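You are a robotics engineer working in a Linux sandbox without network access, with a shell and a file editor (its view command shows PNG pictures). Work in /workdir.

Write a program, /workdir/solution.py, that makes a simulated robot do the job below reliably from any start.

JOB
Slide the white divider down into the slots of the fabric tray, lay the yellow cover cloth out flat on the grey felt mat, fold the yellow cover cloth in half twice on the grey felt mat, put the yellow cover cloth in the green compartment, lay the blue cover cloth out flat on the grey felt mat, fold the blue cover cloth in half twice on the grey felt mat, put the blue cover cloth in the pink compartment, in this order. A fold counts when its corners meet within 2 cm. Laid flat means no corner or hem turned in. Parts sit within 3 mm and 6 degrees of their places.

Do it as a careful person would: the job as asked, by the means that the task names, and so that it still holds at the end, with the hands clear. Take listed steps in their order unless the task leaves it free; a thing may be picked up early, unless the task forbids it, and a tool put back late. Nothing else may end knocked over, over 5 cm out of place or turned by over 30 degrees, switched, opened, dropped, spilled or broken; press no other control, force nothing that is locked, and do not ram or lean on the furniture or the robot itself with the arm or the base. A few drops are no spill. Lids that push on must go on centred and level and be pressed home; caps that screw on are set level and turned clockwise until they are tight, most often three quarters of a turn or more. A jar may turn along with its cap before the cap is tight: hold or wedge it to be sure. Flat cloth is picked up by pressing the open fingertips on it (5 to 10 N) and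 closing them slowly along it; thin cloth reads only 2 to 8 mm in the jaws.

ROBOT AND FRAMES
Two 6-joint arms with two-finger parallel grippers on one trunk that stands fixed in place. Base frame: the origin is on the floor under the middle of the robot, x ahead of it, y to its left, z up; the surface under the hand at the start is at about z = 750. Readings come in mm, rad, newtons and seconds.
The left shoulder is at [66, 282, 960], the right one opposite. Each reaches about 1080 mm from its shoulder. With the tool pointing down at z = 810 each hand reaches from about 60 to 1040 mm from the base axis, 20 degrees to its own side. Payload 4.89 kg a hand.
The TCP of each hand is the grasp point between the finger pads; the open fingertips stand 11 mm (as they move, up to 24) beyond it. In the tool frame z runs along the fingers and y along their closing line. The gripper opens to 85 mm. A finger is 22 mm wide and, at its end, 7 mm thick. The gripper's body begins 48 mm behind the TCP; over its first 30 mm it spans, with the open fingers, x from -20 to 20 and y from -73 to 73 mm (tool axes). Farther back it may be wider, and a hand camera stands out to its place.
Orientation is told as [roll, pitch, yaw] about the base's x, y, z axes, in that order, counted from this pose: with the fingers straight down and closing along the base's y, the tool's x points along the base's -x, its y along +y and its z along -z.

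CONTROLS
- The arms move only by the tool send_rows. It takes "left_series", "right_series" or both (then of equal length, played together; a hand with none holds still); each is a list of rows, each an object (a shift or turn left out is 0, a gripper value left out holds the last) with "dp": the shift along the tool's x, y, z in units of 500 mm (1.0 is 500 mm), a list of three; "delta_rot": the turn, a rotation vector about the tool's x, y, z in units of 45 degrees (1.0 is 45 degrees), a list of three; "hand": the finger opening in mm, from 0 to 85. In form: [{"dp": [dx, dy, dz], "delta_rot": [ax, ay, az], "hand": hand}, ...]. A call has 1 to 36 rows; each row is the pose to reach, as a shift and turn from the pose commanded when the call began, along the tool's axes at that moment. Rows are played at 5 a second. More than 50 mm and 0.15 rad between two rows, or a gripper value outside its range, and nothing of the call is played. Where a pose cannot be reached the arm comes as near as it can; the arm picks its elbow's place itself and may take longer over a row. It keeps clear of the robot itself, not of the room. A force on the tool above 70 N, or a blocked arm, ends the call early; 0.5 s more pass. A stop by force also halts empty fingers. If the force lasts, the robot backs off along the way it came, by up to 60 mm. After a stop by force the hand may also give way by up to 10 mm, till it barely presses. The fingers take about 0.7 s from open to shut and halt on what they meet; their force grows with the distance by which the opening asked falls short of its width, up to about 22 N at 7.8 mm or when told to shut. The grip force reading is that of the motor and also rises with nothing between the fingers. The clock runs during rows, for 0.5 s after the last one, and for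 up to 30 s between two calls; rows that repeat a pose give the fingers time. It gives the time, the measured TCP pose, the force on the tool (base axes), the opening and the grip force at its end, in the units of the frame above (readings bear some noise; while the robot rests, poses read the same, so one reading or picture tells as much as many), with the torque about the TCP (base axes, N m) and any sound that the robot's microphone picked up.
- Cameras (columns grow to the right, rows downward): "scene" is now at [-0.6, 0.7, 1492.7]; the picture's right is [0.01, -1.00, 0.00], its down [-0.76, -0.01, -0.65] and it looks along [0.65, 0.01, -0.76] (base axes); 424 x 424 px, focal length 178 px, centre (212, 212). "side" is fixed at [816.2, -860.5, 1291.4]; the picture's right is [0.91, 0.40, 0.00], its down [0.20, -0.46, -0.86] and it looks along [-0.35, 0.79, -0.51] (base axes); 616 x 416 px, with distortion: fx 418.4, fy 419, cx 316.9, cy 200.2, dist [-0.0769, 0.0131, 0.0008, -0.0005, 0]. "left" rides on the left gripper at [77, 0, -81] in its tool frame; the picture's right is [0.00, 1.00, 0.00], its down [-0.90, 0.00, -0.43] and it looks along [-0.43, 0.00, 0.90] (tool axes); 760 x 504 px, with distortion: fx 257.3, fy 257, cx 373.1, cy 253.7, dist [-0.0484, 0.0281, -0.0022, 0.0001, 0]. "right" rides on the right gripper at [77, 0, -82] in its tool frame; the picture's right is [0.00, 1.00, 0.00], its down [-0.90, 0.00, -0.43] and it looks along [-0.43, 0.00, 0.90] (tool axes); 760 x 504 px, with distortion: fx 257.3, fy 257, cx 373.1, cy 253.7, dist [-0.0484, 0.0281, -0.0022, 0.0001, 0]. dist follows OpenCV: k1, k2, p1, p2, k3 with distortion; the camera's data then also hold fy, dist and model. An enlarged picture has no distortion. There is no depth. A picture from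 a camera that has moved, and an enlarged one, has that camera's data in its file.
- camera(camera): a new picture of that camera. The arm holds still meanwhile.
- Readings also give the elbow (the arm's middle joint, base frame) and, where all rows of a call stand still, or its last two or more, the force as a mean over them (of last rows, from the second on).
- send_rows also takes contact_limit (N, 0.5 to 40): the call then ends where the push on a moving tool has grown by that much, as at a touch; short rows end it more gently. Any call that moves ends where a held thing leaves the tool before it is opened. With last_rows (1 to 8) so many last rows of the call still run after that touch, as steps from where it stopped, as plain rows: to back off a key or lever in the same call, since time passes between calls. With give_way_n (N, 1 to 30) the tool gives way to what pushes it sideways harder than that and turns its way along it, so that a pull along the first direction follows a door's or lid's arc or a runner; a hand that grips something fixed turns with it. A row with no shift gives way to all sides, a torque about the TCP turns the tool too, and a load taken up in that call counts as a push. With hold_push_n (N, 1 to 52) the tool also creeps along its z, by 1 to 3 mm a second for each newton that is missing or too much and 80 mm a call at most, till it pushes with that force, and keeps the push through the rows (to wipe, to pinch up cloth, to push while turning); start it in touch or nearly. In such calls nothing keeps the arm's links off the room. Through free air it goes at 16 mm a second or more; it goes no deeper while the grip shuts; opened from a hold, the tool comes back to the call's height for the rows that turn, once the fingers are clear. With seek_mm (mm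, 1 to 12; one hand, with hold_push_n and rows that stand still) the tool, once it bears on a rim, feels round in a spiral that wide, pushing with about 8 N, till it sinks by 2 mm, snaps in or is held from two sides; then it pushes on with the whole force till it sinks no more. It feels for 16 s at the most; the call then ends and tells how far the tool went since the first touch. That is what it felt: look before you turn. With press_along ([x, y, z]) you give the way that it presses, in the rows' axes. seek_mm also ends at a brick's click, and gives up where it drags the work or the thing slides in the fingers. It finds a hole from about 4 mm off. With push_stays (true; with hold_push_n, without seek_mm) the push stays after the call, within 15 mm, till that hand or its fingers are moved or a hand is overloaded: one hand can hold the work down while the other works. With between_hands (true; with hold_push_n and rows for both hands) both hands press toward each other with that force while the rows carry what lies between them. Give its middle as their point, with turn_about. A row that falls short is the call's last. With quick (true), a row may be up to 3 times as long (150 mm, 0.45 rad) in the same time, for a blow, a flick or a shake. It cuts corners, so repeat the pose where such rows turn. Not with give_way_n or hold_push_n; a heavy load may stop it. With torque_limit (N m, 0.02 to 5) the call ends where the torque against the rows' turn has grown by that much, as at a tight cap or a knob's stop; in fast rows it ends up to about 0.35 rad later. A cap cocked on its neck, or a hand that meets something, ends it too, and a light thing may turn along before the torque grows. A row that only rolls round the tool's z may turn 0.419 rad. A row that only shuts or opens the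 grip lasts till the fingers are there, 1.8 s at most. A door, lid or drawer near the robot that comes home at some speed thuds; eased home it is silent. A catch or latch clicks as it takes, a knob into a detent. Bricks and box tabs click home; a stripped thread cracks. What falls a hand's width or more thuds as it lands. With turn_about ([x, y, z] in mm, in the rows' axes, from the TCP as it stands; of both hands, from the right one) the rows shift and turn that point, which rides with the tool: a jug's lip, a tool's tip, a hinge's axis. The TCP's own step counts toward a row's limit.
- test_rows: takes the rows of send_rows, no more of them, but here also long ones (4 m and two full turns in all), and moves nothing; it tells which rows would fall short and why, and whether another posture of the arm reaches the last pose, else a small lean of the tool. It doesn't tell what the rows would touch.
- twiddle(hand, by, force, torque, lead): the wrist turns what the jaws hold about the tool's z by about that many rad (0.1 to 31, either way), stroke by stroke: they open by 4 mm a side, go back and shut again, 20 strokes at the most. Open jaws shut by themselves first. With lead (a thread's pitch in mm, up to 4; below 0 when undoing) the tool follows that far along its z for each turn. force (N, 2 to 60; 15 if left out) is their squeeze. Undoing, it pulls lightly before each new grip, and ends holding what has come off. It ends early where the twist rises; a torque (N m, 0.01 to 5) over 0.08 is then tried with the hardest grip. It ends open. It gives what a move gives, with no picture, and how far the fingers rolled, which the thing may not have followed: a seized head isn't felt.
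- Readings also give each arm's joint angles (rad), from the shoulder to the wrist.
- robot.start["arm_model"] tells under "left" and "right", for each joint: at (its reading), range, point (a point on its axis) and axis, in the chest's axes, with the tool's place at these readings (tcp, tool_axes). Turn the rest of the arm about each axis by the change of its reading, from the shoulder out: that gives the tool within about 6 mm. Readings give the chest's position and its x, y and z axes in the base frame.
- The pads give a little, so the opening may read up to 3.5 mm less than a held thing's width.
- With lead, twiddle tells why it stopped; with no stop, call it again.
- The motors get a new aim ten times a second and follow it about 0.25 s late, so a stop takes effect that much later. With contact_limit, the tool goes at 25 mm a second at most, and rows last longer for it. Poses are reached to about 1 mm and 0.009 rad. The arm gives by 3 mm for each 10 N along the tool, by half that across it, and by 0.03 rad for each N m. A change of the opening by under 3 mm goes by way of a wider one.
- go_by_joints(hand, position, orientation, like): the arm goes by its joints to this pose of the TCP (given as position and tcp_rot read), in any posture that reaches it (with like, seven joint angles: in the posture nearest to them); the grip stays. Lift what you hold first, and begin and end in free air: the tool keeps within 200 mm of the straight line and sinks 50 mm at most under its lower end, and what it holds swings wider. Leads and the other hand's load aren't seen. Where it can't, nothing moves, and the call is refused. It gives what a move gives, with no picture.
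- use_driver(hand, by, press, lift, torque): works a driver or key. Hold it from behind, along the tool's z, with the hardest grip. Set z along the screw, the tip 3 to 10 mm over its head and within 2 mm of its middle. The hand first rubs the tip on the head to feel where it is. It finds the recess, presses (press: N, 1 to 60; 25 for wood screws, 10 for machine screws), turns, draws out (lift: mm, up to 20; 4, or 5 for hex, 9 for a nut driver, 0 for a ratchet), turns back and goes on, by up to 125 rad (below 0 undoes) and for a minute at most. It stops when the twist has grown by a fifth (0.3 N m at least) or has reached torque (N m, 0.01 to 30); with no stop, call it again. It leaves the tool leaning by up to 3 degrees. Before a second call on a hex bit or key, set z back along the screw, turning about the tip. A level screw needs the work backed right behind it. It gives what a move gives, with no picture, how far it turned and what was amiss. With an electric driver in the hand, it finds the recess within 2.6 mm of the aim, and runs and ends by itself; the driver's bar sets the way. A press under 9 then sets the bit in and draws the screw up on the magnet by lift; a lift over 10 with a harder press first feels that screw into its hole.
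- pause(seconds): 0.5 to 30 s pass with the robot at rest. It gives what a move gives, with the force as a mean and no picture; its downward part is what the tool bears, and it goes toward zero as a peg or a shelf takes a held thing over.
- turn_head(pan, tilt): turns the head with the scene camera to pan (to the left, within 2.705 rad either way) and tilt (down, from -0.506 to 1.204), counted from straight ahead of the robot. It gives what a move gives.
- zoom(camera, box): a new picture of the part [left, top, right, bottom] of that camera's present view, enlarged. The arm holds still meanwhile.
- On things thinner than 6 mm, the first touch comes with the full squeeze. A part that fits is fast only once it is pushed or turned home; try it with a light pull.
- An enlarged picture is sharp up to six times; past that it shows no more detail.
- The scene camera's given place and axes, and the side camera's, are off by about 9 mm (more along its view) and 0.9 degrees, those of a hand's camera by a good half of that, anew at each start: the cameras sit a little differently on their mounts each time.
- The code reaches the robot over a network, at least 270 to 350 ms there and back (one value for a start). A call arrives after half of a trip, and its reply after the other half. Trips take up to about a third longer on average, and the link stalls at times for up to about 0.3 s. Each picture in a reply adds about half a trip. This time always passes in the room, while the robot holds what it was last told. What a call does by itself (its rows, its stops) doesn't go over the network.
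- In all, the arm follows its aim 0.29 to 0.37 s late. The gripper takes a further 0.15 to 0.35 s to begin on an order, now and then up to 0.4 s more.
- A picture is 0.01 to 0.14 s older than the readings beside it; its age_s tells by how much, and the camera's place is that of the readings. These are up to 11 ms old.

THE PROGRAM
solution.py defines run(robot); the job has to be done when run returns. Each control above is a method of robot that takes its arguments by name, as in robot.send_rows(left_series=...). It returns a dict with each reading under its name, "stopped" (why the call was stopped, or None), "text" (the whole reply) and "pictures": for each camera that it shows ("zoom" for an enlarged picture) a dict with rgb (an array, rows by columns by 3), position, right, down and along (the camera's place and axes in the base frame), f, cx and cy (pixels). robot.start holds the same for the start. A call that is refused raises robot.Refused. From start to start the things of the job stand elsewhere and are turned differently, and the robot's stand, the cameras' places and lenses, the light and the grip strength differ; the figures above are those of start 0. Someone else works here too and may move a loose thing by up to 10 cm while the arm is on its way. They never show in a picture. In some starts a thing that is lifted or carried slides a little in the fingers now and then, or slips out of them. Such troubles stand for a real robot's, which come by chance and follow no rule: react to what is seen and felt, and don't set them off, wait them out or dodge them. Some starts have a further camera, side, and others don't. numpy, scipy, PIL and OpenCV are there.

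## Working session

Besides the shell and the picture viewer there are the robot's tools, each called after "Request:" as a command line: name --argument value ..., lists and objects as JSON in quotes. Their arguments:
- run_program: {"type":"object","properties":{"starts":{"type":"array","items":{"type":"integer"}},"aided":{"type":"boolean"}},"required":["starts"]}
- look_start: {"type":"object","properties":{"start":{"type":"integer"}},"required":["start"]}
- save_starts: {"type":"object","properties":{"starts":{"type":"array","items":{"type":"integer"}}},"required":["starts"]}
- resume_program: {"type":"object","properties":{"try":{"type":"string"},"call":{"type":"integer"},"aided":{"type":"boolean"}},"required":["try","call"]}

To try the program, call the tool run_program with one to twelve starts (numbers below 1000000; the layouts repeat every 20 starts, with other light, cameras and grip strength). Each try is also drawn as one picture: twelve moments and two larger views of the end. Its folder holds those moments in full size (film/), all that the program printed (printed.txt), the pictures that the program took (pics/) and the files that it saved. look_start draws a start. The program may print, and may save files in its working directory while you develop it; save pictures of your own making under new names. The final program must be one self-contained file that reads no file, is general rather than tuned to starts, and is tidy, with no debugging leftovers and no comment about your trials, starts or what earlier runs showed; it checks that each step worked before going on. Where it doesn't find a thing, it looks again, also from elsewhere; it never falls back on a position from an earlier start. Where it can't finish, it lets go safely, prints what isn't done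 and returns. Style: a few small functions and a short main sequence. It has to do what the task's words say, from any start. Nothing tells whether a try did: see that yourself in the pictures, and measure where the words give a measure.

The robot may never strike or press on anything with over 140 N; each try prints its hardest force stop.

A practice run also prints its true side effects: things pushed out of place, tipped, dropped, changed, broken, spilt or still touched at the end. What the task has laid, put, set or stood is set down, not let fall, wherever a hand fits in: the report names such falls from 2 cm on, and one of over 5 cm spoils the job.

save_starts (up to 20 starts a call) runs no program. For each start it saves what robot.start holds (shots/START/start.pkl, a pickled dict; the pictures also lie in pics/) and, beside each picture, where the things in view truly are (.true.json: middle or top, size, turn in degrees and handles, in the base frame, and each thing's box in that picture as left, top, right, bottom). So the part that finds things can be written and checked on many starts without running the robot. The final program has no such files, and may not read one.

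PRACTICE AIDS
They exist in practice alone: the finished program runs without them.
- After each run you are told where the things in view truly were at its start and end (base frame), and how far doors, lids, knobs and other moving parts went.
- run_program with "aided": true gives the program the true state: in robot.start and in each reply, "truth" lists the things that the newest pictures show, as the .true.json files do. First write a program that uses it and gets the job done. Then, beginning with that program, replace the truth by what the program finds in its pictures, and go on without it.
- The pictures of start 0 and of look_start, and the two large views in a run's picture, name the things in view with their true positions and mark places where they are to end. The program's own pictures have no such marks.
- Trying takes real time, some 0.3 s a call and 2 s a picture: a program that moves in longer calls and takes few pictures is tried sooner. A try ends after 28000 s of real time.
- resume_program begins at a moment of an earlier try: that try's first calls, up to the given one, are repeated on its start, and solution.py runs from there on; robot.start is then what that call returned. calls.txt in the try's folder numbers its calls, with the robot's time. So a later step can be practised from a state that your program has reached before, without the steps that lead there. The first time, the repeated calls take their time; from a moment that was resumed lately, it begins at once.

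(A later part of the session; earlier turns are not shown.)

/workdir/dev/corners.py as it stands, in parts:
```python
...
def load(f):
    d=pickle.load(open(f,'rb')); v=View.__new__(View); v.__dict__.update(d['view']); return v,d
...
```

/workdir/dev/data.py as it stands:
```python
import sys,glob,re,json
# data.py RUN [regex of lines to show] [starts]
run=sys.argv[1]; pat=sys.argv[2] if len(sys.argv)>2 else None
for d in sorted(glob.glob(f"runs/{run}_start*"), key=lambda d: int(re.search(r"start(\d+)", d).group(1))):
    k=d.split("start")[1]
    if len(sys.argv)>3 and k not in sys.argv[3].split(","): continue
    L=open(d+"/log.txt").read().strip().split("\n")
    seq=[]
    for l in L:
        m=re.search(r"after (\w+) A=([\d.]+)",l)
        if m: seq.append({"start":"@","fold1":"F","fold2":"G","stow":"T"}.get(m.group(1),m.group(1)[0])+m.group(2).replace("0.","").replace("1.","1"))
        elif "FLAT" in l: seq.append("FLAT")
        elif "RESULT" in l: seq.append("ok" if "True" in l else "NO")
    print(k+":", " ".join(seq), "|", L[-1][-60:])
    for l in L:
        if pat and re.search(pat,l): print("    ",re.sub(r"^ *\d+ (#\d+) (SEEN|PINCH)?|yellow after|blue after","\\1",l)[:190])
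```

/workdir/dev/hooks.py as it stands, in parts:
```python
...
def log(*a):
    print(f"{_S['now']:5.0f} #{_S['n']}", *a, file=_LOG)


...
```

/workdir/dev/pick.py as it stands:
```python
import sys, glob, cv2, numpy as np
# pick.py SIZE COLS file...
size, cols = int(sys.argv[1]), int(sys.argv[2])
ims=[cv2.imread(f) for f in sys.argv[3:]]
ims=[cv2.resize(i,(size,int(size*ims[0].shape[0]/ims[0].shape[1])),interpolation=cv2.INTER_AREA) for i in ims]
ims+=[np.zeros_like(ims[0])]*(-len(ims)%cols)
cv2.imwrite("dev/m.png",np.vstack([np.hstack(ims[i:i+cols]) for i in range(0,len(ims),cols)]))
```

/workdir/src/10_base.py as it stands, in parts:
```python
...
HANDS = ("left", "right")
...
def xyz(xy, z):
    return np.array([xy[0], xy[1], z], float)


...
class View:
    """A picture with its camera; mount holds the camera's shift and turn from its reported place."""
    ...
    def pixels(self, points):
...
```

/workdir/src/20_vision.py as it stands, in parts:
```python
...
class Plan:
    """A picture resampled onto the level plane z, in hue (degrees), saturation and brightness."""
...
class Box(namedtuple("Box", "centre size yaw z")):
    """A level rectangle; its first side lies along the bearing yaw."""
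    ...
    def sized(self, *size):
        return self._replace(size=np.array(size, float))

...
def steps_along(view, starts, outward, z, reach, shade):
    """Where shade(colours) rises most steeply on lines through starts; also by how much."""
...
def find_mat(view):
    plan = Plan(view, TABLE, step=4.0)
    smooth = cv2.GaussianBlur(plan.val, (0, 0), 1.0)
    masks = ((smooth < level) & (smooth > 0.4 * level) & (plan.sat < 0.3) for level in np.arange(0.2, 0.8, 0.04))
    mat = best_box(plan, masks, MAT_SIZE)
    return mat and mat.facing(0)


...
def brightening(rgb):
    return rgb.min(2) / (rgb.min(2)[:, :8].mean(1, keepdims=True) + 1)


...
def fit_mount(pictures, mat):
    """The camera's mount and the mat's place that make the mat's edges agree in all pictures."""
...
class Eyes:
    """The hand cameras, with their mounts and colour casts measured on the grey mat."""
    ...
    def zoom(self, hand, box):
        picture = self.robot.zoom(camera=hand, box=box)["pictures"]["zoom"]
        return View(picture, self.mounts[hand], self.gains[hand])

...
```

Request:
run_program --starts '[0,1,2,3,4,5,6,7,8,9,10,11]' --aided true

```text
start 0: the program ran to its end; ended at 461 s after 171 calls; force stops 0; side effects: none; picture: runs/035_start0/film.png
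truly, at the start (base frame, mm): white divider middle [593.0, -469.0, 779.0], turned 9.0 degrees; yellow cover cloth middle [556.0, 307.0, 767.0], its own corners [[517.0, 301.0, 752.0], [540.0, 397.0, 751.0], [505.0, 247.0, 774.0], [600.0, 181.0, 751.0]], 27% lying open; grey felt mat top [625.0, -15.0, 754.0], turned -90.0 degrees; green compartment top [723.0, -315.0, 757.0], turned -90.0 degrees; blue cover cloth middle [750.0, 308.0, 766.0], its own corners [[645.0, 335.0, 751.0], [712.0, 268.0, 751.0], [785.0, 182.0, 751.0], [804.0, 389.0, 751.0]], 35% lying open; pink compartment top [544.0, -315.0, 757.0], turned -90.0 degrees; fabric tray middle [633.0, -315.0, 770.0], turned -90.0 degrees; slotted stand middle [593.0, -469.0, 760.0], turned -81.0 degrees; light switch rocker middle [1036.0, 200.0, 1143.0], turned to 7.0 degrees (shut -7.0, open 7.0)
truly, at the end (base frame, mm): white divider middle [634.0, -315.0, 780.0], turned -90.0 degrees; yellow cover cloth middle [723.0, -326.0, 768.0], its own corners [[661.0, -262.0, 758.0], [654.0, -259.0, 771.0], [651.0, -246.0, 773.0], [725.0, -345.0, 758.0]], 27% lying open; grey felt mat top [625.0, -15.0, 754.0], turned -90.0 degrees; green compartment top [723.0, -315.0, 757.0], turned -90.0 degrees; blue cover cloth middle [750.0, 308.0, 766.0], its own corners [[645.0, 335.0, 751.0], [712.0, 268.0, 751.0], [785.0, 182.0, 751.0], [804.0, 389.0, 751.0]], 35% lying open; pink compartment top [544.0, -315.0, 757.0], turned -90.0 degrees; fabric tray middle [634.0, -315.0, 770.0], turned -90.0 degrees; slotted stand middle [594.0, -469.0, 760.0], turned -81.0 degrees
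truly, parts that move: light switch rocker turns from -7 (shut) to 7 (open) degrees: 7 at the start, 7 to 7 on the way, 7 at the end

start 1: the program ran to its end; ended at 496 s after 184 calls; force stops 0; side effects: none; picture: runs/035_start1/film.png
truly, at the start (base frame, mm): white divider middle [688.0, -492.0, 779.0], turned -10.0 degrees; yellow cover cloth middle [556.0, 307.0, 767.0], its own corners [[517.0, 301.0, 752.0], [539.0, 397.0, 751.0], [505.0, 247.0, 774.0], [600.0, 182.0, 751.0]], 27% lying open; grey felt mat top [625.0, -15.0, 754.0], turned -90.0 degrees; green compartment top [723.0, -315.0, 757.0], turned -90.0 degrees; blue cover cloth middle [750.0, 308.0, 766.0], its own corners [[645.0, 336.0, 751.0], [712.0, 268.0, 751.0], [785.0, 183.0, 751.0], [804.0, 389.0, 751.0]], 35% lying open; pink compartment top [544.0, -315.0, 757.0], turned -90.0 degrees; fabric tray middle [633.0, -315.0, 770.0], turned -90.0 degrees; slotted stand middle [688.0, -492.0, 760.0], turned -100.0 degrees
truly, at the end (base frame, mm): white divider middle [634.0, -315.0, 780.0], turned -90.0 degrees; yellow cover cloth middle [556.0, 307.0, 767.0], its own corners [[517.0, 301.0, 752.0], [539.0, 397.0, 751.0], [505.0, 247.0, 774.0], [600.0, 181.0, 751.0]], 27% lying open; grey felt mat top [625.0, -15.0, 754.0], turned -90.0 degrees; green compartment top [723.0, -315.0, 757.0], turned -90.0 degrees; blue cover cloth middle [705.0, -15.0, 760.0], its own corners [[638.0, 116.0, 768.0], [660.0, -144.0, 755.0], [672.0, -156.0, 758.0], [668.0, 113.0, 755.0]], 48% lying open; pink compartment top [544.0, -315.0, 757.0], turned -90.0 degrees; fabric tray middle [633.0, -315.0, 770.0], turned -90.0 degrees
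truly, parts that move: light switch rocker turns from -7 (shut) to 7 (open) degrees: 7 at the start, 7 to 7 on the way, 7 at the end; door lever turns from 0 (shut) to 40 (open) degrees: -0 at the start, -0 to -0 on the way, -0 at the end

start 2: the program ran to its end; ended at 508 s after 186 calls; force stops 0; side effects: none; picture: runs/035_start2/film.png
truly, at the start (base frame, mm): white divider middle [615.0, -475.0, 779.0], turned -13.0 degrees; yellow cover cloth middle [556.0, 307.0, 767.0], its own corners [[517.0, 301.0, 752.0], [540.0, 397.0, 751.0], [505.0, 247.0, 774.0], [600.0, 181.0, 751.0]], 27% lying open; grey felt mat top [625.0, -15.0, 754.0], turned -90.0 degrees; green compartment top [723.0, -315.0, 757.0], turned -90.0 degrees; blue cover cloth middle [750.0, 308.0, 766.0], its own corners [[645.0, 335.0, 751.0], [712.0, 268.0, 751.0], [785.0, 182.0, 751.0], [804.0, 389.0, 751.0]], 35% lying open; pink compartment top [544.0, -315.0, 757.0], turned -90.0 degrees; fabric tray middle [633.0, -315.0, 770.0], turned -90.0 degrees; slotted stand middle [615.0, -475.0, 760.0], turned -103.0 degrees; light switch rocker middle [1036.0, 200.0, 1143.0], turned to 7.0 degrees (shut -7.0, open 7.0)
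truly, at the end (base frame, mm): white divider middle [632.0, -315.0, 780.0], turned -90.0 degrees; yellow cover cloth middle [707.0, -11.0, 758.0], its own corners [[633.0, 123.0, 764.0], [655.0, -144.0, 756.0], [649.0, -145.0, 755.0], [662.0, 128.0, 760.0]], 51% lying open; grey felt mat top [625.0, -15.0, 754.0], turned -90.0 degrees; green compartment top [722.0, -315.0, 757.0], turned -90.0 degrees; blue cover cloth middle [750.0, 308.0, 766.0], its own corners [[645.0, 335.0, 751.0], [712.0, 268.0, 751.0], [785.0, 182.0, 751.0], [804.0, 389.0, 751.0]], 35% lying open; pink compartment top [543.0, -315.0, 757.0], turned -90.0 degrees; fabric tray middle [633.0, -315.0, 770.0], turned -90.0 degrees
truly, parts that move: light switch rocker turns from -7 (shut) to 7 (open) degrees: 7 at the start, 7 to 7 on the way, 7 at the end

start 3: the program ran to its end; ended at 504 s after 196 calls; force stops 0; side effects: none; picture: runs/035_start3/film.png
truly, at the start (base frame, mm): white divider middle [711.0, -483.0, 779.0], turned 28.0 degrees; yellow cover cloth middle [556.0, 307.0, 767.0], its own corners [[517.0, 301.0, 752.0], [540.0, 397.0, 751.0], [505.0, 247.0, 774.0], [600.0, 181.0, 751.0]], 27% lying open; grey felt mat top [625.0, -15.0, 754.0], turned -90.0 degrees; green compartment top [723.0, -315.0, 757.0], turned -90.0 degrees; blue cover cloth middle [750.0, 308.0, 766.0], its own corners [[645.0, 335.0, 751.0], [712.0, 268.0, 751.0], [785.0, 182.0, 751.0], [804.0, 389.0, 751.0]], 35% lying open; pink compartment top [544.0, -315.0, 757.0], turned -90.0 degrees; fabric tray middle [633.0, -315.0, 770.0], turned -90.0 degrees; slotted stand middle [711.0, -483.0, 760.0], turned -62.0 degrees; light switch rocker middle [1036.0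, 200.0, 1143.0], turned to 7.0 degrees (shut -7.0, open 7.0)
truly, at the end (base frame, mm): white divider middle [633.0, -316.0, 780.0], turned -90.0 degrees; yellow cover cloth middle [556.0, 307.0, 767.0], its own corners [[517.0, 301.0, 752.0], [540.0, 397.0, 751.0], [505.0, 246.0, 773.0], [600.0, 181.0, 751.0]], 27% lying open; grey felt mat top [625.0, -15.0, 754.0], turned -90.0 degrees; green compartment top [722.0, -315.0, 757.0], turned -90.0 degrees; blue cover cloth middle [707.0, -15.0, 759.0], its own corners [[653.0, 123.0, 761.0], [640.0, 120.0, 757.0], [659.0, -153.0, 756.0], [663.0, -153.0, 762.0]], 47% lying open; pink compartment top [543.0, -315.0, 757.0], turned -90.0 degrees; fabric tray middle [633.0, -315.0, 770.0], turned -90.0 degrees
truly, parts that move: light switch rocker turns from -7 (shut) to 7 (open) degrees: 7 at the start, 7 to 7 on the way, 7 at the end; door lever turns from 0 (shut) to 40 (open) degrees: -0 at the start, -0 to -0 on the way, -0 at the end

start 4: the program ran to its end; ended at 400 s after 151 calls; force stops 0; side effects: none; picture: runs/035_start4/film.png
truly, at the start (base frame, mm): white divider middle [536.0, -478.0, 779.0], turned -3.0 degrees; yellow cover cloth middle [556.0, 307.0, 767.0], its own corners [[517.0, 301.0, 752.0], [540.0, 397.0, 751.0], [505.0, 247.0, 774.0], [600.0, 181.0, 751.0]], 27% lying open; grey felt mat top [625.0, -15.0, 754.0], turned -90.0 degrees; green compartment top [723.0, -315.0, 757.0], turned -90.0 degrees; blue cover cloth middle [750.0, 308.0, 766.0], its own corners [[645.0, 335.0, 751.0], [712.0, 268.0, 751.0], [785.0, 182.0, 751.0], [804.0, 389.0, 751.0]], 35% lying open; pink compartment top [544.0, -315.0, 757.0], turned -90.0 degrees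; fabric tray middle [633.0, -315.0, 770.0], turned -90.0 degrees; slotted stand middle [536.0, -478.0, 760.0], turned -93.0 degrees
truly, at the end (base frame, mm): white divider middle [633.0, -315.0, 780.0], turned -90.0 degrees; yellow cover cloth middle [719.0, -315.0, 764.0], its own corners [[652.0, -245.0, 771.0], [654.0, -251.0, 774.0], [661.0, -258.0, 766.0], [663.0, -253.0, 759.0]], 26% lying open; grey felt mat top [625.0, -15.0, 754.0], turned -90.0 degrees; green compartment top [723.0, -315.0, 757.0], turned -90.0 degrees; blue cover cloth middle [750.0, 308.0, 766.0], its own corners [[645.0, 335.0, 751.0], [712.0, 268.0, 751.0], [785.0, 182.0, 751.0], [804.0, 389.0, 751.0]], 35% lying open; pink compartment top [544.0, -315.0, 757.0], turned -90.0 degrees; fabric tray middle [633.0, -315.0, 770.0], turned -90.0 degrees; slotted stand middle [536.0, -478.0, 760.0], turned -93.0 degrees
truly, parts that move: light switch rocker turns from -7 (shut) to 7 (open) degrees: 7 at the start, 7 to 7 on the way, 7 at the end

start 5: the program ran to its end; ended at 520 s after 196 calls; force stops 0; side effects: none; picture: runs/035_start5/film.png
truly, at the start (base frame, mm): white divider middle [593.0, -465.0, 779.0], turned -12.0 degrees; yellow cover cloth middle [556.0, 307.0, 767.0], its own corners [[517.0, 301.0, 752.0], [540.0, 397.0, 751.0], [505.0, 247.0, 774.0], [600.0, 181.0, 751.0]], 27% lying open; grey felt mat top [625.0, -15.0, 754.0], turned -90.0 degrees; green compartment top [723.0, -315.0, 757.0], turned -90.0 degrees; blue cover cloth middle [750.0, 308.0, 766.0], its own corners [[645.0, 335.0, 751.0], [712.0, 268.0, 751.0], [785.0, 182.0, 751.0], [804.0, 389.0, 751.0]], 35% lying open; pink compartment top [544.0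, -315.0, 757.0], turned -90.0 degrees; fabric tray middle [633.0, -315.0, 770.0], turned -90.0 degrees
truly, at the end (base frame, mm): white divider middle [633.0, -316.0, 780.0], turned -90.0 degrees; yellow cover cloth middle [556.0, 307.0, 767.0], its own corners [[517.0, 301.0, 752.0], [540.0, 397.0, 751.0], [505.0, 246.0, 773.0], [600.0, 181.0, 751.0]], 27% lying open; grey felt mat top [625.0, -15.0, 754.0], turned -90.0 degrees; green compartment top [722.0, -315.0, 757.0], turned -90.0 degrees; blue cover cloth middle [622.0, -27.0, 766.0], its own corners [[621.0, 6.0, 761.0], [742.0, 103.0, 755.0], [568.0, -31.0, 772.0], [518.0, -187.0, 756.0]], 54% lying open; pink compartment top [543.0, -315.0, 757.0], turned -90.0 degrees; fabric tray middle [633.0, -315.0, 770.0], turned -90.0 degrees
truly, parts that move: light switch rocker turns from -7 (shut) to 7 (open) degrees: 7 at the start, 7 to 7 on the way, 7 at the end; door lever turns from 0 (shut) to 40 (open) degrees: -0 at the start, -0 to -0 on the way, -0 at the end

start 6: the program ran to its end; ended at 524 s after 208 calls; force stops 0; side effects: none; picture: runs/035_start6/film.png
truly, at the start (base frame, mm): white divider middle [673.0, -464.0, 779.0], turned 16.0 degrees; yellow cover cloth middle [556.0, 307.0, 767.0], its own corners [[517.0, 301.0, 752.0], [540.0, 397.0, 751.0], [505.0, 247.0, 774.0], [600.0, 181.0, 751.0]], 27% lying open; grey felt mat top [625.0, -15.0, 754.0], turned -90.0 degrees; green compartment top [723.0, -315.0, 757.0], turned -90.0 degrees; blue cover cloth middle [750.0, 308.0, 766.0], its own corners [[645.0, 335.0, 751.0], [712.0, 268.0, 751.0], [785.0, 182.0, 751.0], [804.0, 389.0, 751.0]], 35% lying open; pink compartment top [544.0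, -315.0, 757.0], turned -90.0 degrees; fabric tray middle [633.0, -315.0, 770.0], turned -90.0 degrees; slotted stand middle [673.0, -464.0, 760.0], turned -74.0 degrees; light switch rocker middle [1036.0, 200.0, 1143.0], turned to 7.0 degrees (shut -7.0, open 7.0)
truly, at the end (base frame, mm): white divider middle [633.0, -315.0, 780.0], turned -90.0 degrees; yellow cover cloth middle [607.0, -41.0, 757.0], its own corners [[754.0, 84.0, 761.0], [482.0, 102.0, 759.0], [466.0, -155.0, 755.0], [717.0, -149.0, 755.0]], 88% lying open; grey felt mat top [625.0, -15.0, 754.0], turned -90.0 degrees; green compartment top [723.0, -315.0, 757.0], turned -90.0 degrees; blue cover cloth middle [750.0, 308.0, 766.0], its own corners [[645.0, 335.0, 751.0], [712.0, 268.0, 751.0], [785.0, 182.0, 751.0], [804.0, 389.0, 751.0]], 35% lying open; pink compartment top [544.0, -315.0, 757.0], turned -90.0 degrees; fabric tray middle [633.0, -315.0, 770.0], turned -90.0 degrees
truly, parts that move: light switch rocker turns from -7 (shut) to 7 (open) degrees: 7 at the start, 7 to 7 on the way, 7 at the end

start 7: the program ran to its end; ended at 73 s after 34 calls; force stops 0; side effects: tray divider is still touched; picture: runs/035_start7/film.png
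truly, at the start (base frame, mm): white divider middle [620.0, -488.0, 779.0], turned 6.0 degrees; yellow cover cloth middle [556.0, 307.0, 767.0], its own corners [[517.0, 301.0, 752.0], [540.0, 397.0, 751.0], [505.0, 247.0, 774.0], [600.0, 181.0, 751.0]], 27% lying open; grey felt mat top [625.0, -15.0, 754.0], turned -90.0 degrees; green compartment top [723.0, -315.0, 757.0], turned -90.0 degrees; blue cover cloth middle [750.0, 308.0, 766.0], its own corners [[645.0, 335.0, 751.0], [712.0, 268.0, 751.0], [785.0, 182.0, 751.0], [804.0, 389.0, 751.0]], 35% lying open; pink compartment top [544.0, -315.0, 757.0], turned -90.0 degrees; fabric tray middle [633.0, -315.0, 770.0], turned -90.0 degrees; light switch rocker middle [1036.0, 200.0, 1143.0], turned to 7.0 degrees (shut -7.0, open 7.0); slotted stand middle [620.0, -488.0, 760.0], turned -84.0 degrees
truly, at the end (base frame, mm): white divider middle [633.0, -261.0, 828.0], turned -90.0 degrees; yellow cover cloth middle [556.0, 307.0, 767.0], its own corners [[517.0, 301.0, 752.0], [540.0, 397.0, 751.0], [505.0, 247.0, 774.0], [600.0, 181.0, 751.0]], 27% lying open; grey felt mat top [625.0, -15.0, 754.0], turned -90.0 degrees; green compartment top [723.0, -315.0, 757.0], turned -90.0 degrees; blue cover cloth middle [750.0, 308.0, 766.0], its own corners [[645.0, 335.0, 751.0], [712.0, 268.0, 751.0], [785.0, 182.0, 751.0], [804.0, 389.0, 751.0]], 35% lying open; pink compartment top [544.0, -315.0, 757.0], turned -90.0 degrees; fabric tray middle [633.0, -315.0, 770.0], turned -90.0 degrees; slotted stand middle [620.0, -488.0, 760.0], turned -84.0 degrees
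truly, parts that move: light switch rocker turns from -7 (shut) to 7 (open) degrees: 7 at the start, 7 to 7 on the way, 7 at the end

start 8: the program ran to its end; ended at 80 s after 39 calls; force stops 0; side effects: tray divider is still touched; picture: runs/035_start8/film.png
truly, at the start (base frame, mm): white divider middle [727.0, -492.0, 779.0], turned -39.0 degrees; yellow cover cloth middle [556.0, 307.0, 767.0], its own corners [[517.0, 301.0, 752.0], [540.0, 397.0, 751.0], [505.0, 247.0, 774.0], [600.0, 181.0, 751.0]], 27% lying open; grey felt mat top [625.0, -15.0, 754.0], turned -90.0 degrees; green compartment top [723.0, -315.0, 757.0], turned -90.0 degrees; blue cover cloth middle [750.0, 308.0, 766.0], its own corners [[645.0, 335.0, 751.0], [712.0, 268.0, 751.0], [785.0, 182.0, 751.0], [804.0, 389.0, 751.0]], 35% lying open; pink compartment top [544.0, -315.0, 757.0], turned -90.0 degrees; fabric tray middle [633.0, -315.0, 770.0], turned -90.0 degrees; light switch rocker middle [1036.0, 200.0, 1143.0], turned to 7.0 degrees (shut -7.0, open 7.0); slotted stand middle [727.0, -492.0, 760.0], turned -129.0 degrees
truly, at the end (base frame, mm): white divider middle [633.0, -263.0, 831.0], turned -90.0 degrees; yellow cover cloth middle [556.0, 307.0, 767.0], its own corners [[517.0, 301.0, 752.0], [540.0, 397.0, 751.0], [505.0, 247.0, 774.0], [600.0, 181.0, 751.0]], 27% lying open; grey felt mat top [625.0, -15.0, 754.0], turned -90.0 degrees; green compartment top [723.0, -315.0, 757.0], turned -90.0 degrees; blue cover cloth middle [750.0, 308.0, 766.0], its own corners [[645.0, 335.0, 751.0], [712.0, 268.0, 751.0], [785.0, 182.0, 751.0], [804.0, 389.0, 751.0]], 35% lying open; pink compartment top [544.0, -315.0, 757.0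], turned -90.0 degrees; fabric tray middle [633.0, -315.0, 770.0], turned -90.0 degrees; slotted stand middle [727.0, -492.0, 760.0], turned -129.0 degrees
truly, parts that move: light switch rocker turns from -7 (shut) to 7 (open) degrees: 7 at the start, 7 to 7 on the way, 7 at the end

start 9: the program ran to its end; ended at 508 s after 204 calls; force stops 0; side effects: none; picture: runs/035_start9/film.png
truly, at the start (base frame, mm): white divider middle [547.0, -490.0, 779.0], turned 24.0 degrees; yellow cover cloth middle [556.0, 307.0, 767.0], its own corners [[517.0, 301.0, 752.0], [540.0, 397.0, 751.0], [505.0, 247.0, 774.0], [600.0, 181.0, 751.0]], 27% lying open; grey felt mat top [625.0, -15.0, 754.0], turned -90.0 degrees; green compartment top [723.0, -315.0, 757.0], turned -90.0 degrees; blue cover cloth middle [750.0, 308.0, 766.0], its own corners [[645.0, 335.0, 751.0], [712.0, 268.0, 751.0], [785.0, 182.0, 751.0], [804.0, 389.0, 751.0]], 35% lying open; pink compartment top [544.0, -315.0, 757.0], turned -90.0 degrees; fabric tray middle [633.0, -315.0, 770.0], turned -90.0 degrees
truly, at the end (base frame, mm): white divider middle [634.0, -315.0, 780.0], turned -90.0 degrees; yellow cover cloth middle [556.0, 307.0, 767.0], its own corners [[517.0, 301.0, 752.0], [540.0, 397.0, 751.0], [505.0, 246.0, 773.0], [600.0, 181.0, 751.0]], 27% lying open; grey felt mat top [625.0, -15.0, 754.0], turned -90.0 degrees; green compartment top [723.0, -315.0, 757.0], turned -90.0 degrees; blue cover cloth middle [635.0, -3.0, 757.0], its own corners [[768.0, -142.0, 760.0], [764.0, 134.0, 762.0], [515.0, 143.0, 761.0], [493.0, -134.0, 755.0]], 94% lying open; pink compartment top [544.0, -315.0, 757.0], turned -90.0 degrees; fabric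 tray middle [633.0, -315.0, 770.0], turned -90.0 degrees
truly, parts that move: light switch rocker turns from -7 (shut) to 7 (open) degrees: 7 at the start, 7 to 7 on the way, 7 at the end

start 10: the program ran to its end; ended at 487 s after 174 calls; force stops 0; side effects: none; picture: runs/035_start10/film.png
truly, at the start (base frame, mm): white divider middle [629.0, -497.0, 779.0], turned 21.0 degrees; yellow cover cloth middle [556.0, 307.0, 767.0], its own corners [[517.0, 301.0, 752.0], [540.0, 397.0, 751.0], [505.0, 247.0, 774.0], [600.0, 181.0, 751.0]], 27% lying open; grey felt mat top [625.0, -15.0, 754.0], turned -90.0 degrees; green compartment top [723.0, -315.0, 757.0], turned -90.0 degrees; blue cover cloth middle [750.0, 308.0, 766.0], its own corners [[645.0, 335.0, 751.0], [712.0, 268.0, 751.0], [785.0, 182.0, 751.0], [804.0, 389.0, 751.0]], 35% lying open; pink compartment top [544.0, -315.0, 757.0], turned -90.0 degrees; fabric tray middle [633.0, -315.0, 770.0], turned -90.0 degrees; slotted stand middle [629.0, -497.0, 760.0], turned -69.0 degrees; light switch rocker middle [1036.0, 200.0, 1143.0], turned to 7.0 degrees (shut -7.0, open 7.0)
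truly, at the end (base frame, mm): white divider middle [633.0, -316.0, 780.0], turned -90.0 degrees; yellow cover cloth middle [560.0, 10.0, 760.0], its own corners [[716.0, -41.0, 766.0], [589.0, 78.0, 761.0], [582.0, 77.0, 755.0], [484.0, -155.0, 755.0]], 61% lying open; grey felt mat top [625.0, -15.0, 754.0], turned -90.0 degrees; green compartment top [723.0, -315.0, 757.0], turned -90.0 degrees; blue cover cloth middle [750.0, 308.0, 766.0], its own corners [[645.0, 335.0, 751.0], [712.0, 268.0, 751.0], [785.0, 182.0, 751.0], [804.0, 389.0, 751.0]], 35% lying open; pink compartment top [544.0, -315.0, 757.0], turned -90.0 degrees; fabric tray middle [633.0, -315.0, 770.0], turned -90.0 degrees
truly, parts that move: light switch rocker turns from -7 (shut) to 7 (open) degrees: 7 at the start, 7 to 7 on the way, 7 at the end

start 11: the program ran to its end; ended at 522 s after 196 calls; force stops 0; side effects: none; picture: runs/035_start11/film.png
truly, at the start (base frame, mm): white divider middle [610.0, -517.0, 779.0], turned 8.0 degrees; yellow cover cloth middle [556.0, 307.0, 767.0], its own corners [[517.0, 301.0, 752.0], [540.0, 397.0, 751.0], [505.0, 247.0, 774.0], [600.0, 181.0, 751.0]], 27% lying open; grey felt mat top [625.0, -15.0, 754.0], turned -90.0 degrees; green compartment top [723.0, -315.0, 757.0], turned -90.0 degrees; blue cover cloth middle [750.0, 308.0, 766.0], its own corners [[645.0, 335.0, 751.0], [712.0, 268.0, 751.0], [785.0, 182.0, 751.0], [804.0, 389.0, 751.0]], 35% lying open; pink compartment top [544.0, -315.0, 757.0], turned -90.0 degrees; fabric tray middle [633.0, -315.0, 770.0], turned -90.0 degrees; slotted stand middle [610.0, -517.0, 760.0], turned -82.0 degrees; light switch rocker middle [1036.0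, 200.0, 1143.0], turned to 7.0 degrees (shut -7.0, open 7.0)
truly, at the end (base frame, mm): white divider middle [633.0, -314.0, 780.0], turned -90.0 degrees; yellow cover cloth middle [556.0, 307.0, 767.0], its own corners [[517.0, 301.0, 752.0], [540.0, 397.0, 751.0], [505.0, 246.0, 773.0], [600.0, 181.0, 751.0]], 27% lying open; grey felt mat top [625.0, -15.0, 754.0], turned -90.0 degrees; green compartment top [723.0, -315.0, 757.0], turned -90.0 degrees; blue cover cloth middle [637.0, 4.0, 763.0], its own corners [[634.0, -41.0, 757.0], [492.0, -100.0, 772.0], [627.0, -30.0, 755.0], [765.0, 143.0, 755.0]], 55% lying open; pink compartment top [544.0, -315.0, 757.0], turned -90.0 degrees; fabric tray middle [633.0, -315.0, 770.0], turned -90.0 degrees
truly, parts that move: light switch rocker turns from -7 (shut) to 7 (open) degrees: 7 at the start, 7 to 7 on the way, 7 at the end; door lever turns from 0 (shut) to 40 (open) degrees: -0 at the start, -0 to -0 on the way, -0 at the end
```

```bash
cd /workdir; python3 dev/data.py 035 "after (iron|fold|stow)|PINCH (fold|stow)|SLID F|!!"; python3 dev/pick.py 380 2 $(ls runs/035_start7/pics/*zoom.png | tail -1) $(ls runs/035_start8/pics/*zoom.png | tail -1)
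```

```text
0: @26 d41 s57 s87 i91 i91 s95 i97 FLAT F50 ok G26 ok T27 ok |   461 #171 END
     #98 v5  iron A=0.91 sh[0,7,0,15] [251,246,276,286] | open 0.92 top 781 err[31,5,3,26] z[1,1,2,1]
     #108 v6  iron A=0.91 sh[0,6,0,15] [254,247,277,285] | open 0.93 top 781 err[31,5,3,27] z[1,1,1,1]
     #132 v8  iron A=0.97 sh[1,6,4,3] [276,277,270,269] | open 0.97 top 767 err[1,6,9,2] z[2,1,5,1]
     #138 fold1 True l[603,126]y92o40 w2.9 g5 r[612,-121]y-88o40 w2.3 g22
     #145 v9  fold1 A=0.50 box[275,139] around[279,143] short[7,4,1,2] dent-5 | open 0.49 top 768 GAPS [4,5]
     #151 fold2 True r[592,-13]y1o40 w3.4 g21
     #158 v10  fold2 A=0.26 box[142,139] around[148,143] short[5,1,5,5] dent-7 | open 0.26 top 781 SPREAD 60 flat59 [[-9,4,5],[-14,1,11],[-18,2,16],[40,-6,5]]
     #163 stow True r[556,-26]y-14o64 w5.3 g16
     #171 v11  stow A=0.27 box[136,151] around[167,167] short[5,8,3,5] dent-13 | open 0.27 top 795 SPREAD 125 flat124 [[-12,16,8],[-19,19,21],[-22,32,23],[52,-67,8]]
1: @33 d46 s41 d52 s63 s97 FLAT F50 ok NO @49 s49 s50 s48 | <run_path>.Failed: dev time limit
     #27!! right hand out of reach, approached as far as the arm can: row 13 (row 13: joint 3 at its end (1 is at the shoulder); sh w=0.2,84.6
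     #31!! right hand out of reach, approached as far as the arm can: row 13 (row 13: joint 3 at its end (1 is at the shoulder); sh w=0.2,84.6
     #74!! stopped in row 3 (right hand): the held thing left the tool; the commanded pose is now the measured one w=4.6,0.3
     #125 fold1 True l[605,122]y93o40 w2.8 g3 r[619,-126]y-87o40 w3.0 g5
     #132 v7  fold1 A=0.50 box[277,139] around[280,142] short[7,2,0,0] dent-9 | open 0.51 top 778 GAPS [6,18]
     #137 fold2 True r[595,-16]y-0o40 w2.5 g2
2: @26 d46 s60 s80 i94 s91 i99 FLAT F50 ok NO @49 s51 s50 s50 | <run_path>.Failed: dev time limit
     #97 v5  iron A=0.94 sh[1,2,3,25] [263,274,270,272] | open 0.96 top 776 err[1,1,3,57] z[5,1,1,1]
     #120 v7  iron A=0.99 sh[4,2,2,2] [279,276,274,274] | open 1.0 top 764 err[3,0,1,1] z[1,10,2,1]
     #126 fold1 True l[610,130]y92o40 w2.2 g22 r[617,-118]y-88o40 w2.7 g4
     #133 v8  fold1 A=0.50 box[278,139] around[284,141] short[1,0,1,5] dent-5 | open 0.51 top 768 GAPS [6,8]
     #139 fold2 True r[593,-17]y1o40 w2.5 g7
3: @33 d49 s78 s94 i96 i98 s97 i100 FLAT F50 ok NO @49 s48 s47 s48 | <run_path>.Failed: dev time limit
     #97 v5  iron A=0.96 sh[2,4,33,2] [276,277,270,273] | open 0.97 top 773 err[2,7,61,2] z[4,8,13,1]
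     #107 v6  iron A=0.98 sh[3,2,2,34] [276,280,278,271] | open 0.98 top 773 err[3,3,5,63] z[1,4,8,12]
     #131 v8  iron A=1.00 sh[3,0,2,9] [273,281,278,275] | open 0.99 top 768 err[1,4,6,22] z[1,4,8,1]
     #137 fold1 True l[635,104]y91o40 w2.6 g4 r[639,-147]y-89o40 w2.9 g6
     #144 v9  fold1 A=0.50 box[276,140] around[280,145] short[0,0,5,5] dent-4 | open 0.5 top 765 GAPS [3,10]
     #150 fold2 True r[589,-15]y1o40 w2.9 g4
4: @26 d42 s71 s75 s89 i96 FLAT F50 ok G26 ok T24 ok |   399 #151 END
     #94!! stopped in row 6 (left hand): the held thing left the tool; the commanded pose is now the measured one w=30.0,30.1
     #113 v6  iron A=0.96 sh[5,9,7,3] [271,274,270,271] | open 0.96 top 765 err[4,10,5,8] z[1,1,1,1]
     #118 fold1 True l[608,113]y92o40 w2.9 g3 r[618,-132]y-88o40 w3.1 g2
     #125 v7  fold1 A=0.50 box[274,139] around[279,144] short[1,1,5,3] dent-5 | open 0.49 top 768 GAPS [3,5]
     #130 fold2 True r[591,-16]y0o40 w4.0 g20
     #137 v8  fold2 A=0.26 box[145,138] around[146,143] short[3,5,8,3] dent-6 | open 0.26 top 786 SPREAD 37 flat37 [[-5,16,15],[-8,6,19],[2,-20,12],[11,-1,5]]
     #143 stow True r[568,-21]y-21o64 w4.9 g20
     #151 v9  stow A=0.24 box[138,136] around[144,139] short[8,1,5,4] dent-6 | open 0.26 top 782 SPREAD 18 flat16 [[-6,7,21],[-4,1,24],[4,-6,16],[6,-1,9]]
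5: @32 d48 s69 s82 i91 s85 i92 i93 s96 i96 i96 s46 d55 | <run_path>.Failed: dev time limit
     #66!! stopped in row 7 (right hand): the held thing left the tool; the commanded pose is now the measured one w=19.1,19.8
     #99 v5  iron A=0.91 sh[1,1,4,30] [263,239,278,281] | open 0.92 top 775 err[24,1,4,47] z[1,1,5,1]
     #125 v7  iron A=0.92 sh[36,2,6,1] [279,275,233,277] | open 0.92 top 779 err[47,16,5,1] z[1,1,1,4]
     #135 v8  iron A=0.93 sh[1,38,3,3] [277,283,272,232] | open 0.93 top 775 err[1,51,13,2] z[4,1,1,1]
     #159 v10  iron A=0.96 sh[6,1,22,9] [256,282,276,272] | open 0.96 top 771 err[6,2,24,37] z[1,5,3,1]
     #169 v11  iron A=0.96 sh[5,2,21,1] [251,283,276,273] | open 0.97 top 771 err[5,2,23,29] z[1,4,3,1]
6: @26 d41 s37 d37 s43 d47 s62 s80 i87 s84 i89 s87 i88 | <run_path>.Failed: dev time limit
     #73!! stopped in row 5 (right hand): the held thing left the tool; the commanded pose is now the measured one w=3.5,0.2
     #159 v9  iron A=0.87 sh[4,3,11,4] [245,266,271,277] | open 0.86 top 782 err[5,10,12,21] z[3,6,4,1]
     #183 v11  iron A=0.89 sh[0,1,1,0] [246,275,251,274] | open 0.88 top 769 err[4,3,1,22] z[8,4,1,1]
     #207 v13  iron A=0.88 sh[1,1,2,4] [242,273,253,276] | open 0.88 top 769 err[2,1,5,24] z[7,5,1,1]
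7:  | <run_path>.Failed: the divider is no longer in the hand
8:  | <run_path>.Failed: the divider is no longer in the hand
     #27!! right hand out of reach, approached as far as the arm can: row 12 (row 12: joint 3 at its end (1 is at the shoulder); sh w=0.1,85.3
9: @33 d51 s64 s59 s65 s66 d27 d42 s84 i87 s91 i94 i95 | <run_path>.Failed: dev time limit
     #83!! stopped in row 3 (right hand): the held thing left the tool; the commanded pose is now the measured one w=3.6,0.0
     #109!! stopped in row 4 (left hand): the held thing left the tool; the commanded pose is now the measured one w=0.1,2.2
     #150!! stopped in row 6 (right hand): the held thing left the tool; the commanded pose is now the measured one w=29.7,28.8
     #169 v10  iron A=0.87 sh[3,11,6,4] [247,237,281,282] | open 0.86 top 779 err[17,12,5,6] z[14,8,1,8]
     #193 v12  iron A=0.94 sh[2,5,0,1] [249,281,277,263] | open 0.93 top 774 err[3,5,3,12] z[7,1,7,8]
     #203 v13  iron A=0.95 sh[2,3,1,1] [253,281,278,268] | open 0.94 top 772 err[2,2,2,9] z[7,1,6,8]
10: @26 d46 d56 d53 s47 d54 d49 s65 s65 s63 | <run_path>.Failed: dev time limit
     #97!! stopped in row 3 (right hand): the held thing left the tool; the commanded pose is now the measured one w=3.0,0.0
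11: @33 d47 s72 s77 s91 i100 FLAT F50 ok NO @50 s50 s50 s50 d56 | <run_path>.Failed: dev time limit
     #114 v6  iron A=1.00 sh[1,3,2,2] [278,275,275,280] | open 1.0 top 767 err[6,5,1,4] z[13,7,1,5]
     #120 fold1 True l[613,96]y88o40 w3.2 g3 r[604,-153]y-92o40 w2.8 g6
     #127 v7  fold1 A=0.50 box[278,140] around[281,143] short[1,1,3,3] dent-3 | open 0.5 top 765 GAPS [3,10]
     #134 fold2 True r[591,-14]y-0o40 w2.4 g9
```

View /workdir/dev/m.png

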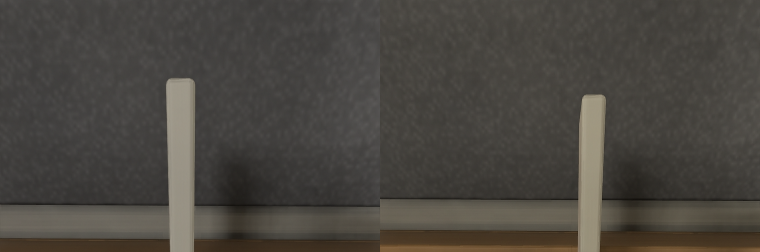

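```bash
cd /workdir; cat > dev/restore.py <<'E'

import glob
from PIL import Image

def load_picture(path):
    d = json.load(open(path[:-3] + "json")); d["rgb"] = np.asarray(Image.open(path).convert("RGB"))
    return d

def restored_eyes(arms, run):
    folder = f"/workdir/runs/{run}"
    eyes = Eyes.__new__(Eyes); eyes.arms, eyes.robot = arms, arms and arms.robot
    cache = folder + "/eyes.pkl"
    if not os.path.exists(cache):
        mat = find_mat(View(load_picture(folder + "/pics/000_scene.png"))); mounts, gains = {}, {}
        for hand in HANDS:
            pics = [load_picture(f) for f in sorted(glob.glob(f"{folder}/pics/*_{hand}.png"))[1:6]]
            mounts[hand], mat = fit_mount(pics, mat)
            grey = np.median(Plan(View(pics[-1], mounts[hand]), mat.sized(300, 300), step=4.0).rgb.reshape(-1, 3), axis=0)
            gains[hand] = grey.mean() / grey
        pickle.dump((mounts, gains, tuple(mat)), open(cache, "wb"))
    eyes.mounts, eyes.gains, mat = pickle.load(open(cache, "rb")); eyes.mat = Box(*mat)
    return eyes
E
cat > dev/t_off.py <<'E'
import glob,os,json,pickle
exec(''.join(open(f).read() for f in sorted(glob.glob('/workdir/src/*.py'))))
exec(open('/workdir/dev/restore.py').read())
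import re
for k in range(12):
    run=f"035_start{k}"; e=restored_eyes(None,run)
    f=sorted(glob.glob(f"runs/{run}/pics/*zoom.png"))
    f=[x for x in f if json.load(open(x[:-3]+'json'))['position'][2]<945 and abs(json.load(open(x[:-3]+'json'))['position'][0]-633)<8][0]
    pic=load_picture(f); v=View(pic,e.mounts['right'],e.gains['right']); raw=View(pic)
    tcp=raw.pos+[0,-77,-82]
    xs=np.arange(-6,6.1,1.0)
    starts=tcp[:2]+[0,87]+np.outer(xs,[1,0])
    ends,drops=steps_along(v,starts,np.array([0,1.]),tcp[2]-4,16,lambda rgb:-brightening(rgb))
    good=drops>0.6*drops.max()
    print(k,os.path.exists(f"runs/{run}/pics/000_side.png"),np.round(e.mounts['right'][:3],1),round(e.mat.z,1),len(ends),np.round(drops.max(),3),np.round((ends[good]-starts.mean(0)).mean(0),1),[l.split('OFFSET')[1].strip() for l in open(f"runs/{run}/log.txt") if 'OFFSET' in l],[l.split('SLID')[1].strip()[:24] for l in open(f"runs/{run}/log.txt") if 'SLID' in l])
E
python3 dev/t_off.py
```

```text
0 True [-3.7  0.8 -1.5] 752.9 13 0.06 [0.  0.4] ['[0.0,-0.5] w 4.9'] ['True [0.8,0.3,0.8] [0.0,']
1 True [ 1.5  2.2 -3. ] 751.9 13 0.055 [1.  0.1] ['[-0.0,-0.4] w 4.9'] ['True [0.1,0.1,1.8] [0.2,']
2 True [-2.8 -4.4  6.7] 752.9 13 0.055 [0. 1.] ['[-0.0,1.1] w 4.5'] ['True [-0.6,0.1,0.1] [0.9']
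3 True [-1.2  0.6  2.5] 752.2 13 0.066 [ 0. -0.] ['[0.0,-0.6] w 5.0'] ['True [0.5,-1.0,0.8] [1.2']
4 True [3.8 2.9 0.1] 753.1 13 0.055 [ 0.5 -0.4] ['[0.0,-0.1] w 4.5'] ['True [-0.8,0.1,1.4] [-0.']
5 True [ 2. -6. -3.] 752.4 13 0.054 [-0.  -8.7] ['[0.0,1.0] w 4.8'] ['True [-0.1,-0.4,0.8] [0.']
6 True [-0.2  1.4  0.5] 753.0 13 0.052 [-0.5  2.6] ['[-0.0,1.7] w 5.2'] ['True [0.7,-0.3,1.9] [-2.']Traceback (most recent call last):
  File "/workdir/dev/t_off.py", line 14, in <module>
    good=drops>0.6*drops.max()
                   ~~~~~~~~~^^
    return umr_maximum(a, axis, None, out, keepdims, initial, where)
ValueError: zero-size array to reduction operation maximum which has no identity
```

```bash
cd /workdir; python3 - <<'E'
s=open('dev/t_off.py').read()
s=s.replace("starts=tcp[:2]+[0,87]+","starts=tcp[:2]+[0,82]+").replace("tcp[2]-4,16,","tcp[2]-4,14,").replace("(ends[good]-starts.mean(0)).mean(0)","np.median(ends[good]-starts.mean(0)-[0,5],0)").replace("xs=np.arange(-6,6.1,1.0)","xs=np.arange(-4,4.1,1.0)")
s=s.replace("np.round(e.mounts['right'][:3],1),round(e.mat.z,1),","np.round(v.pixels(xyz(tcp[:2]+[0,103],tcp[2]-4))),f[-12:],")
open('dev/t_off.py','w').write(s)
E
python3 dev/t_off.py; grep -h "OFFSET\|STAND" runs/035_start[678]/log.txt
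```

```text
0 True [413.  78.] 044_zoom.png 9 0.064 [1.  0.4] ['[0.0,-0.5] w 4.9'] ['True [0.8,0.3,0.8] [0.0,']
1 True [363.  59.] 055_zoom.png 9 0.056 [1.  0.2] ['[-0.0,-0.4] w 4.9'] ['True [0.1,0.1,1.8] [0.2,']
2 True [412.  28.] 044_zoom.png 9 0.058 [0.  0.9] ['[-0.0,1.1] w 4.5'] ['True [-0.6,0.1,0.1] [0.9']
3 True [393.  36.] 045_zoom.png 9 0.091 [-1.  -0.1] ['[0.0,-0.6] w 5.0'] ['True [0.5,-1.0,0.8] [1.2']
4 True [349.  33.] 043_zoom.png 9 0.056 [0.5 0.3] ['[0.0,-0.1] w 4.5'] ['True [-0.8,0.1,1.4] [-0.']
5 True [366. 140.] 045_zoom.png 9 0.055 [-0.   1.6] ['[0.0,1.0] w 4.8'] ['True [-0.1,-0.4,0.8] [0.']
6 True [393.  51.] 047_zoom.png 9 0.052 [-0.5  2.5] ['[-0.0,1.7] w 5.2'] ['True [0.7,-0.3,1.9] [-2.']
7 True [ 365. -121.] 044_zoom.png 9 0.053 [ 0.  -0.5] [] []
8 True [429.  -2.] 050_zoom.png 9 0.058 [0.  1.2] [] []
9 True [350.  15.] 043_zoom.png 9 0.052 [ 0.5 -0.1] ['[0.0,-0.2] w 4.8'] ['True [0.2,0.3,1.0] [0.6,']
10 True [373.  63.] 045_zoom.png 9 0.056 [-1.   0.1] ['[0.0,-0.3] w 4.8'] ['True [0.4,-0.5,1.2] [-0.']
11 True [373. 136.] 044_zoom.png 9 0.057 [0.  0.9] ['[-0.0,1.1] w 4.8'] ['True [-0.0,1.0,-0.3] [-0']
   52 #28 STAND [673.0,-463.7] 16.2 [88.8,40.1] true [[673.0, -464.0, 779.0], 16.0]
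   73 #37 OFFSET [-0.0,1.7] w 5.2
   55 #28 STAND [619.9,-488.2] 6.4 [88.2,39.8] true [[620.0, -488.0, 779.0], 6.0]
   63 #32 STAND [727.9,-492.6] -39.3 [90.5,39.6] true [[727.0, -492.0, 779.0], -39.0]
```

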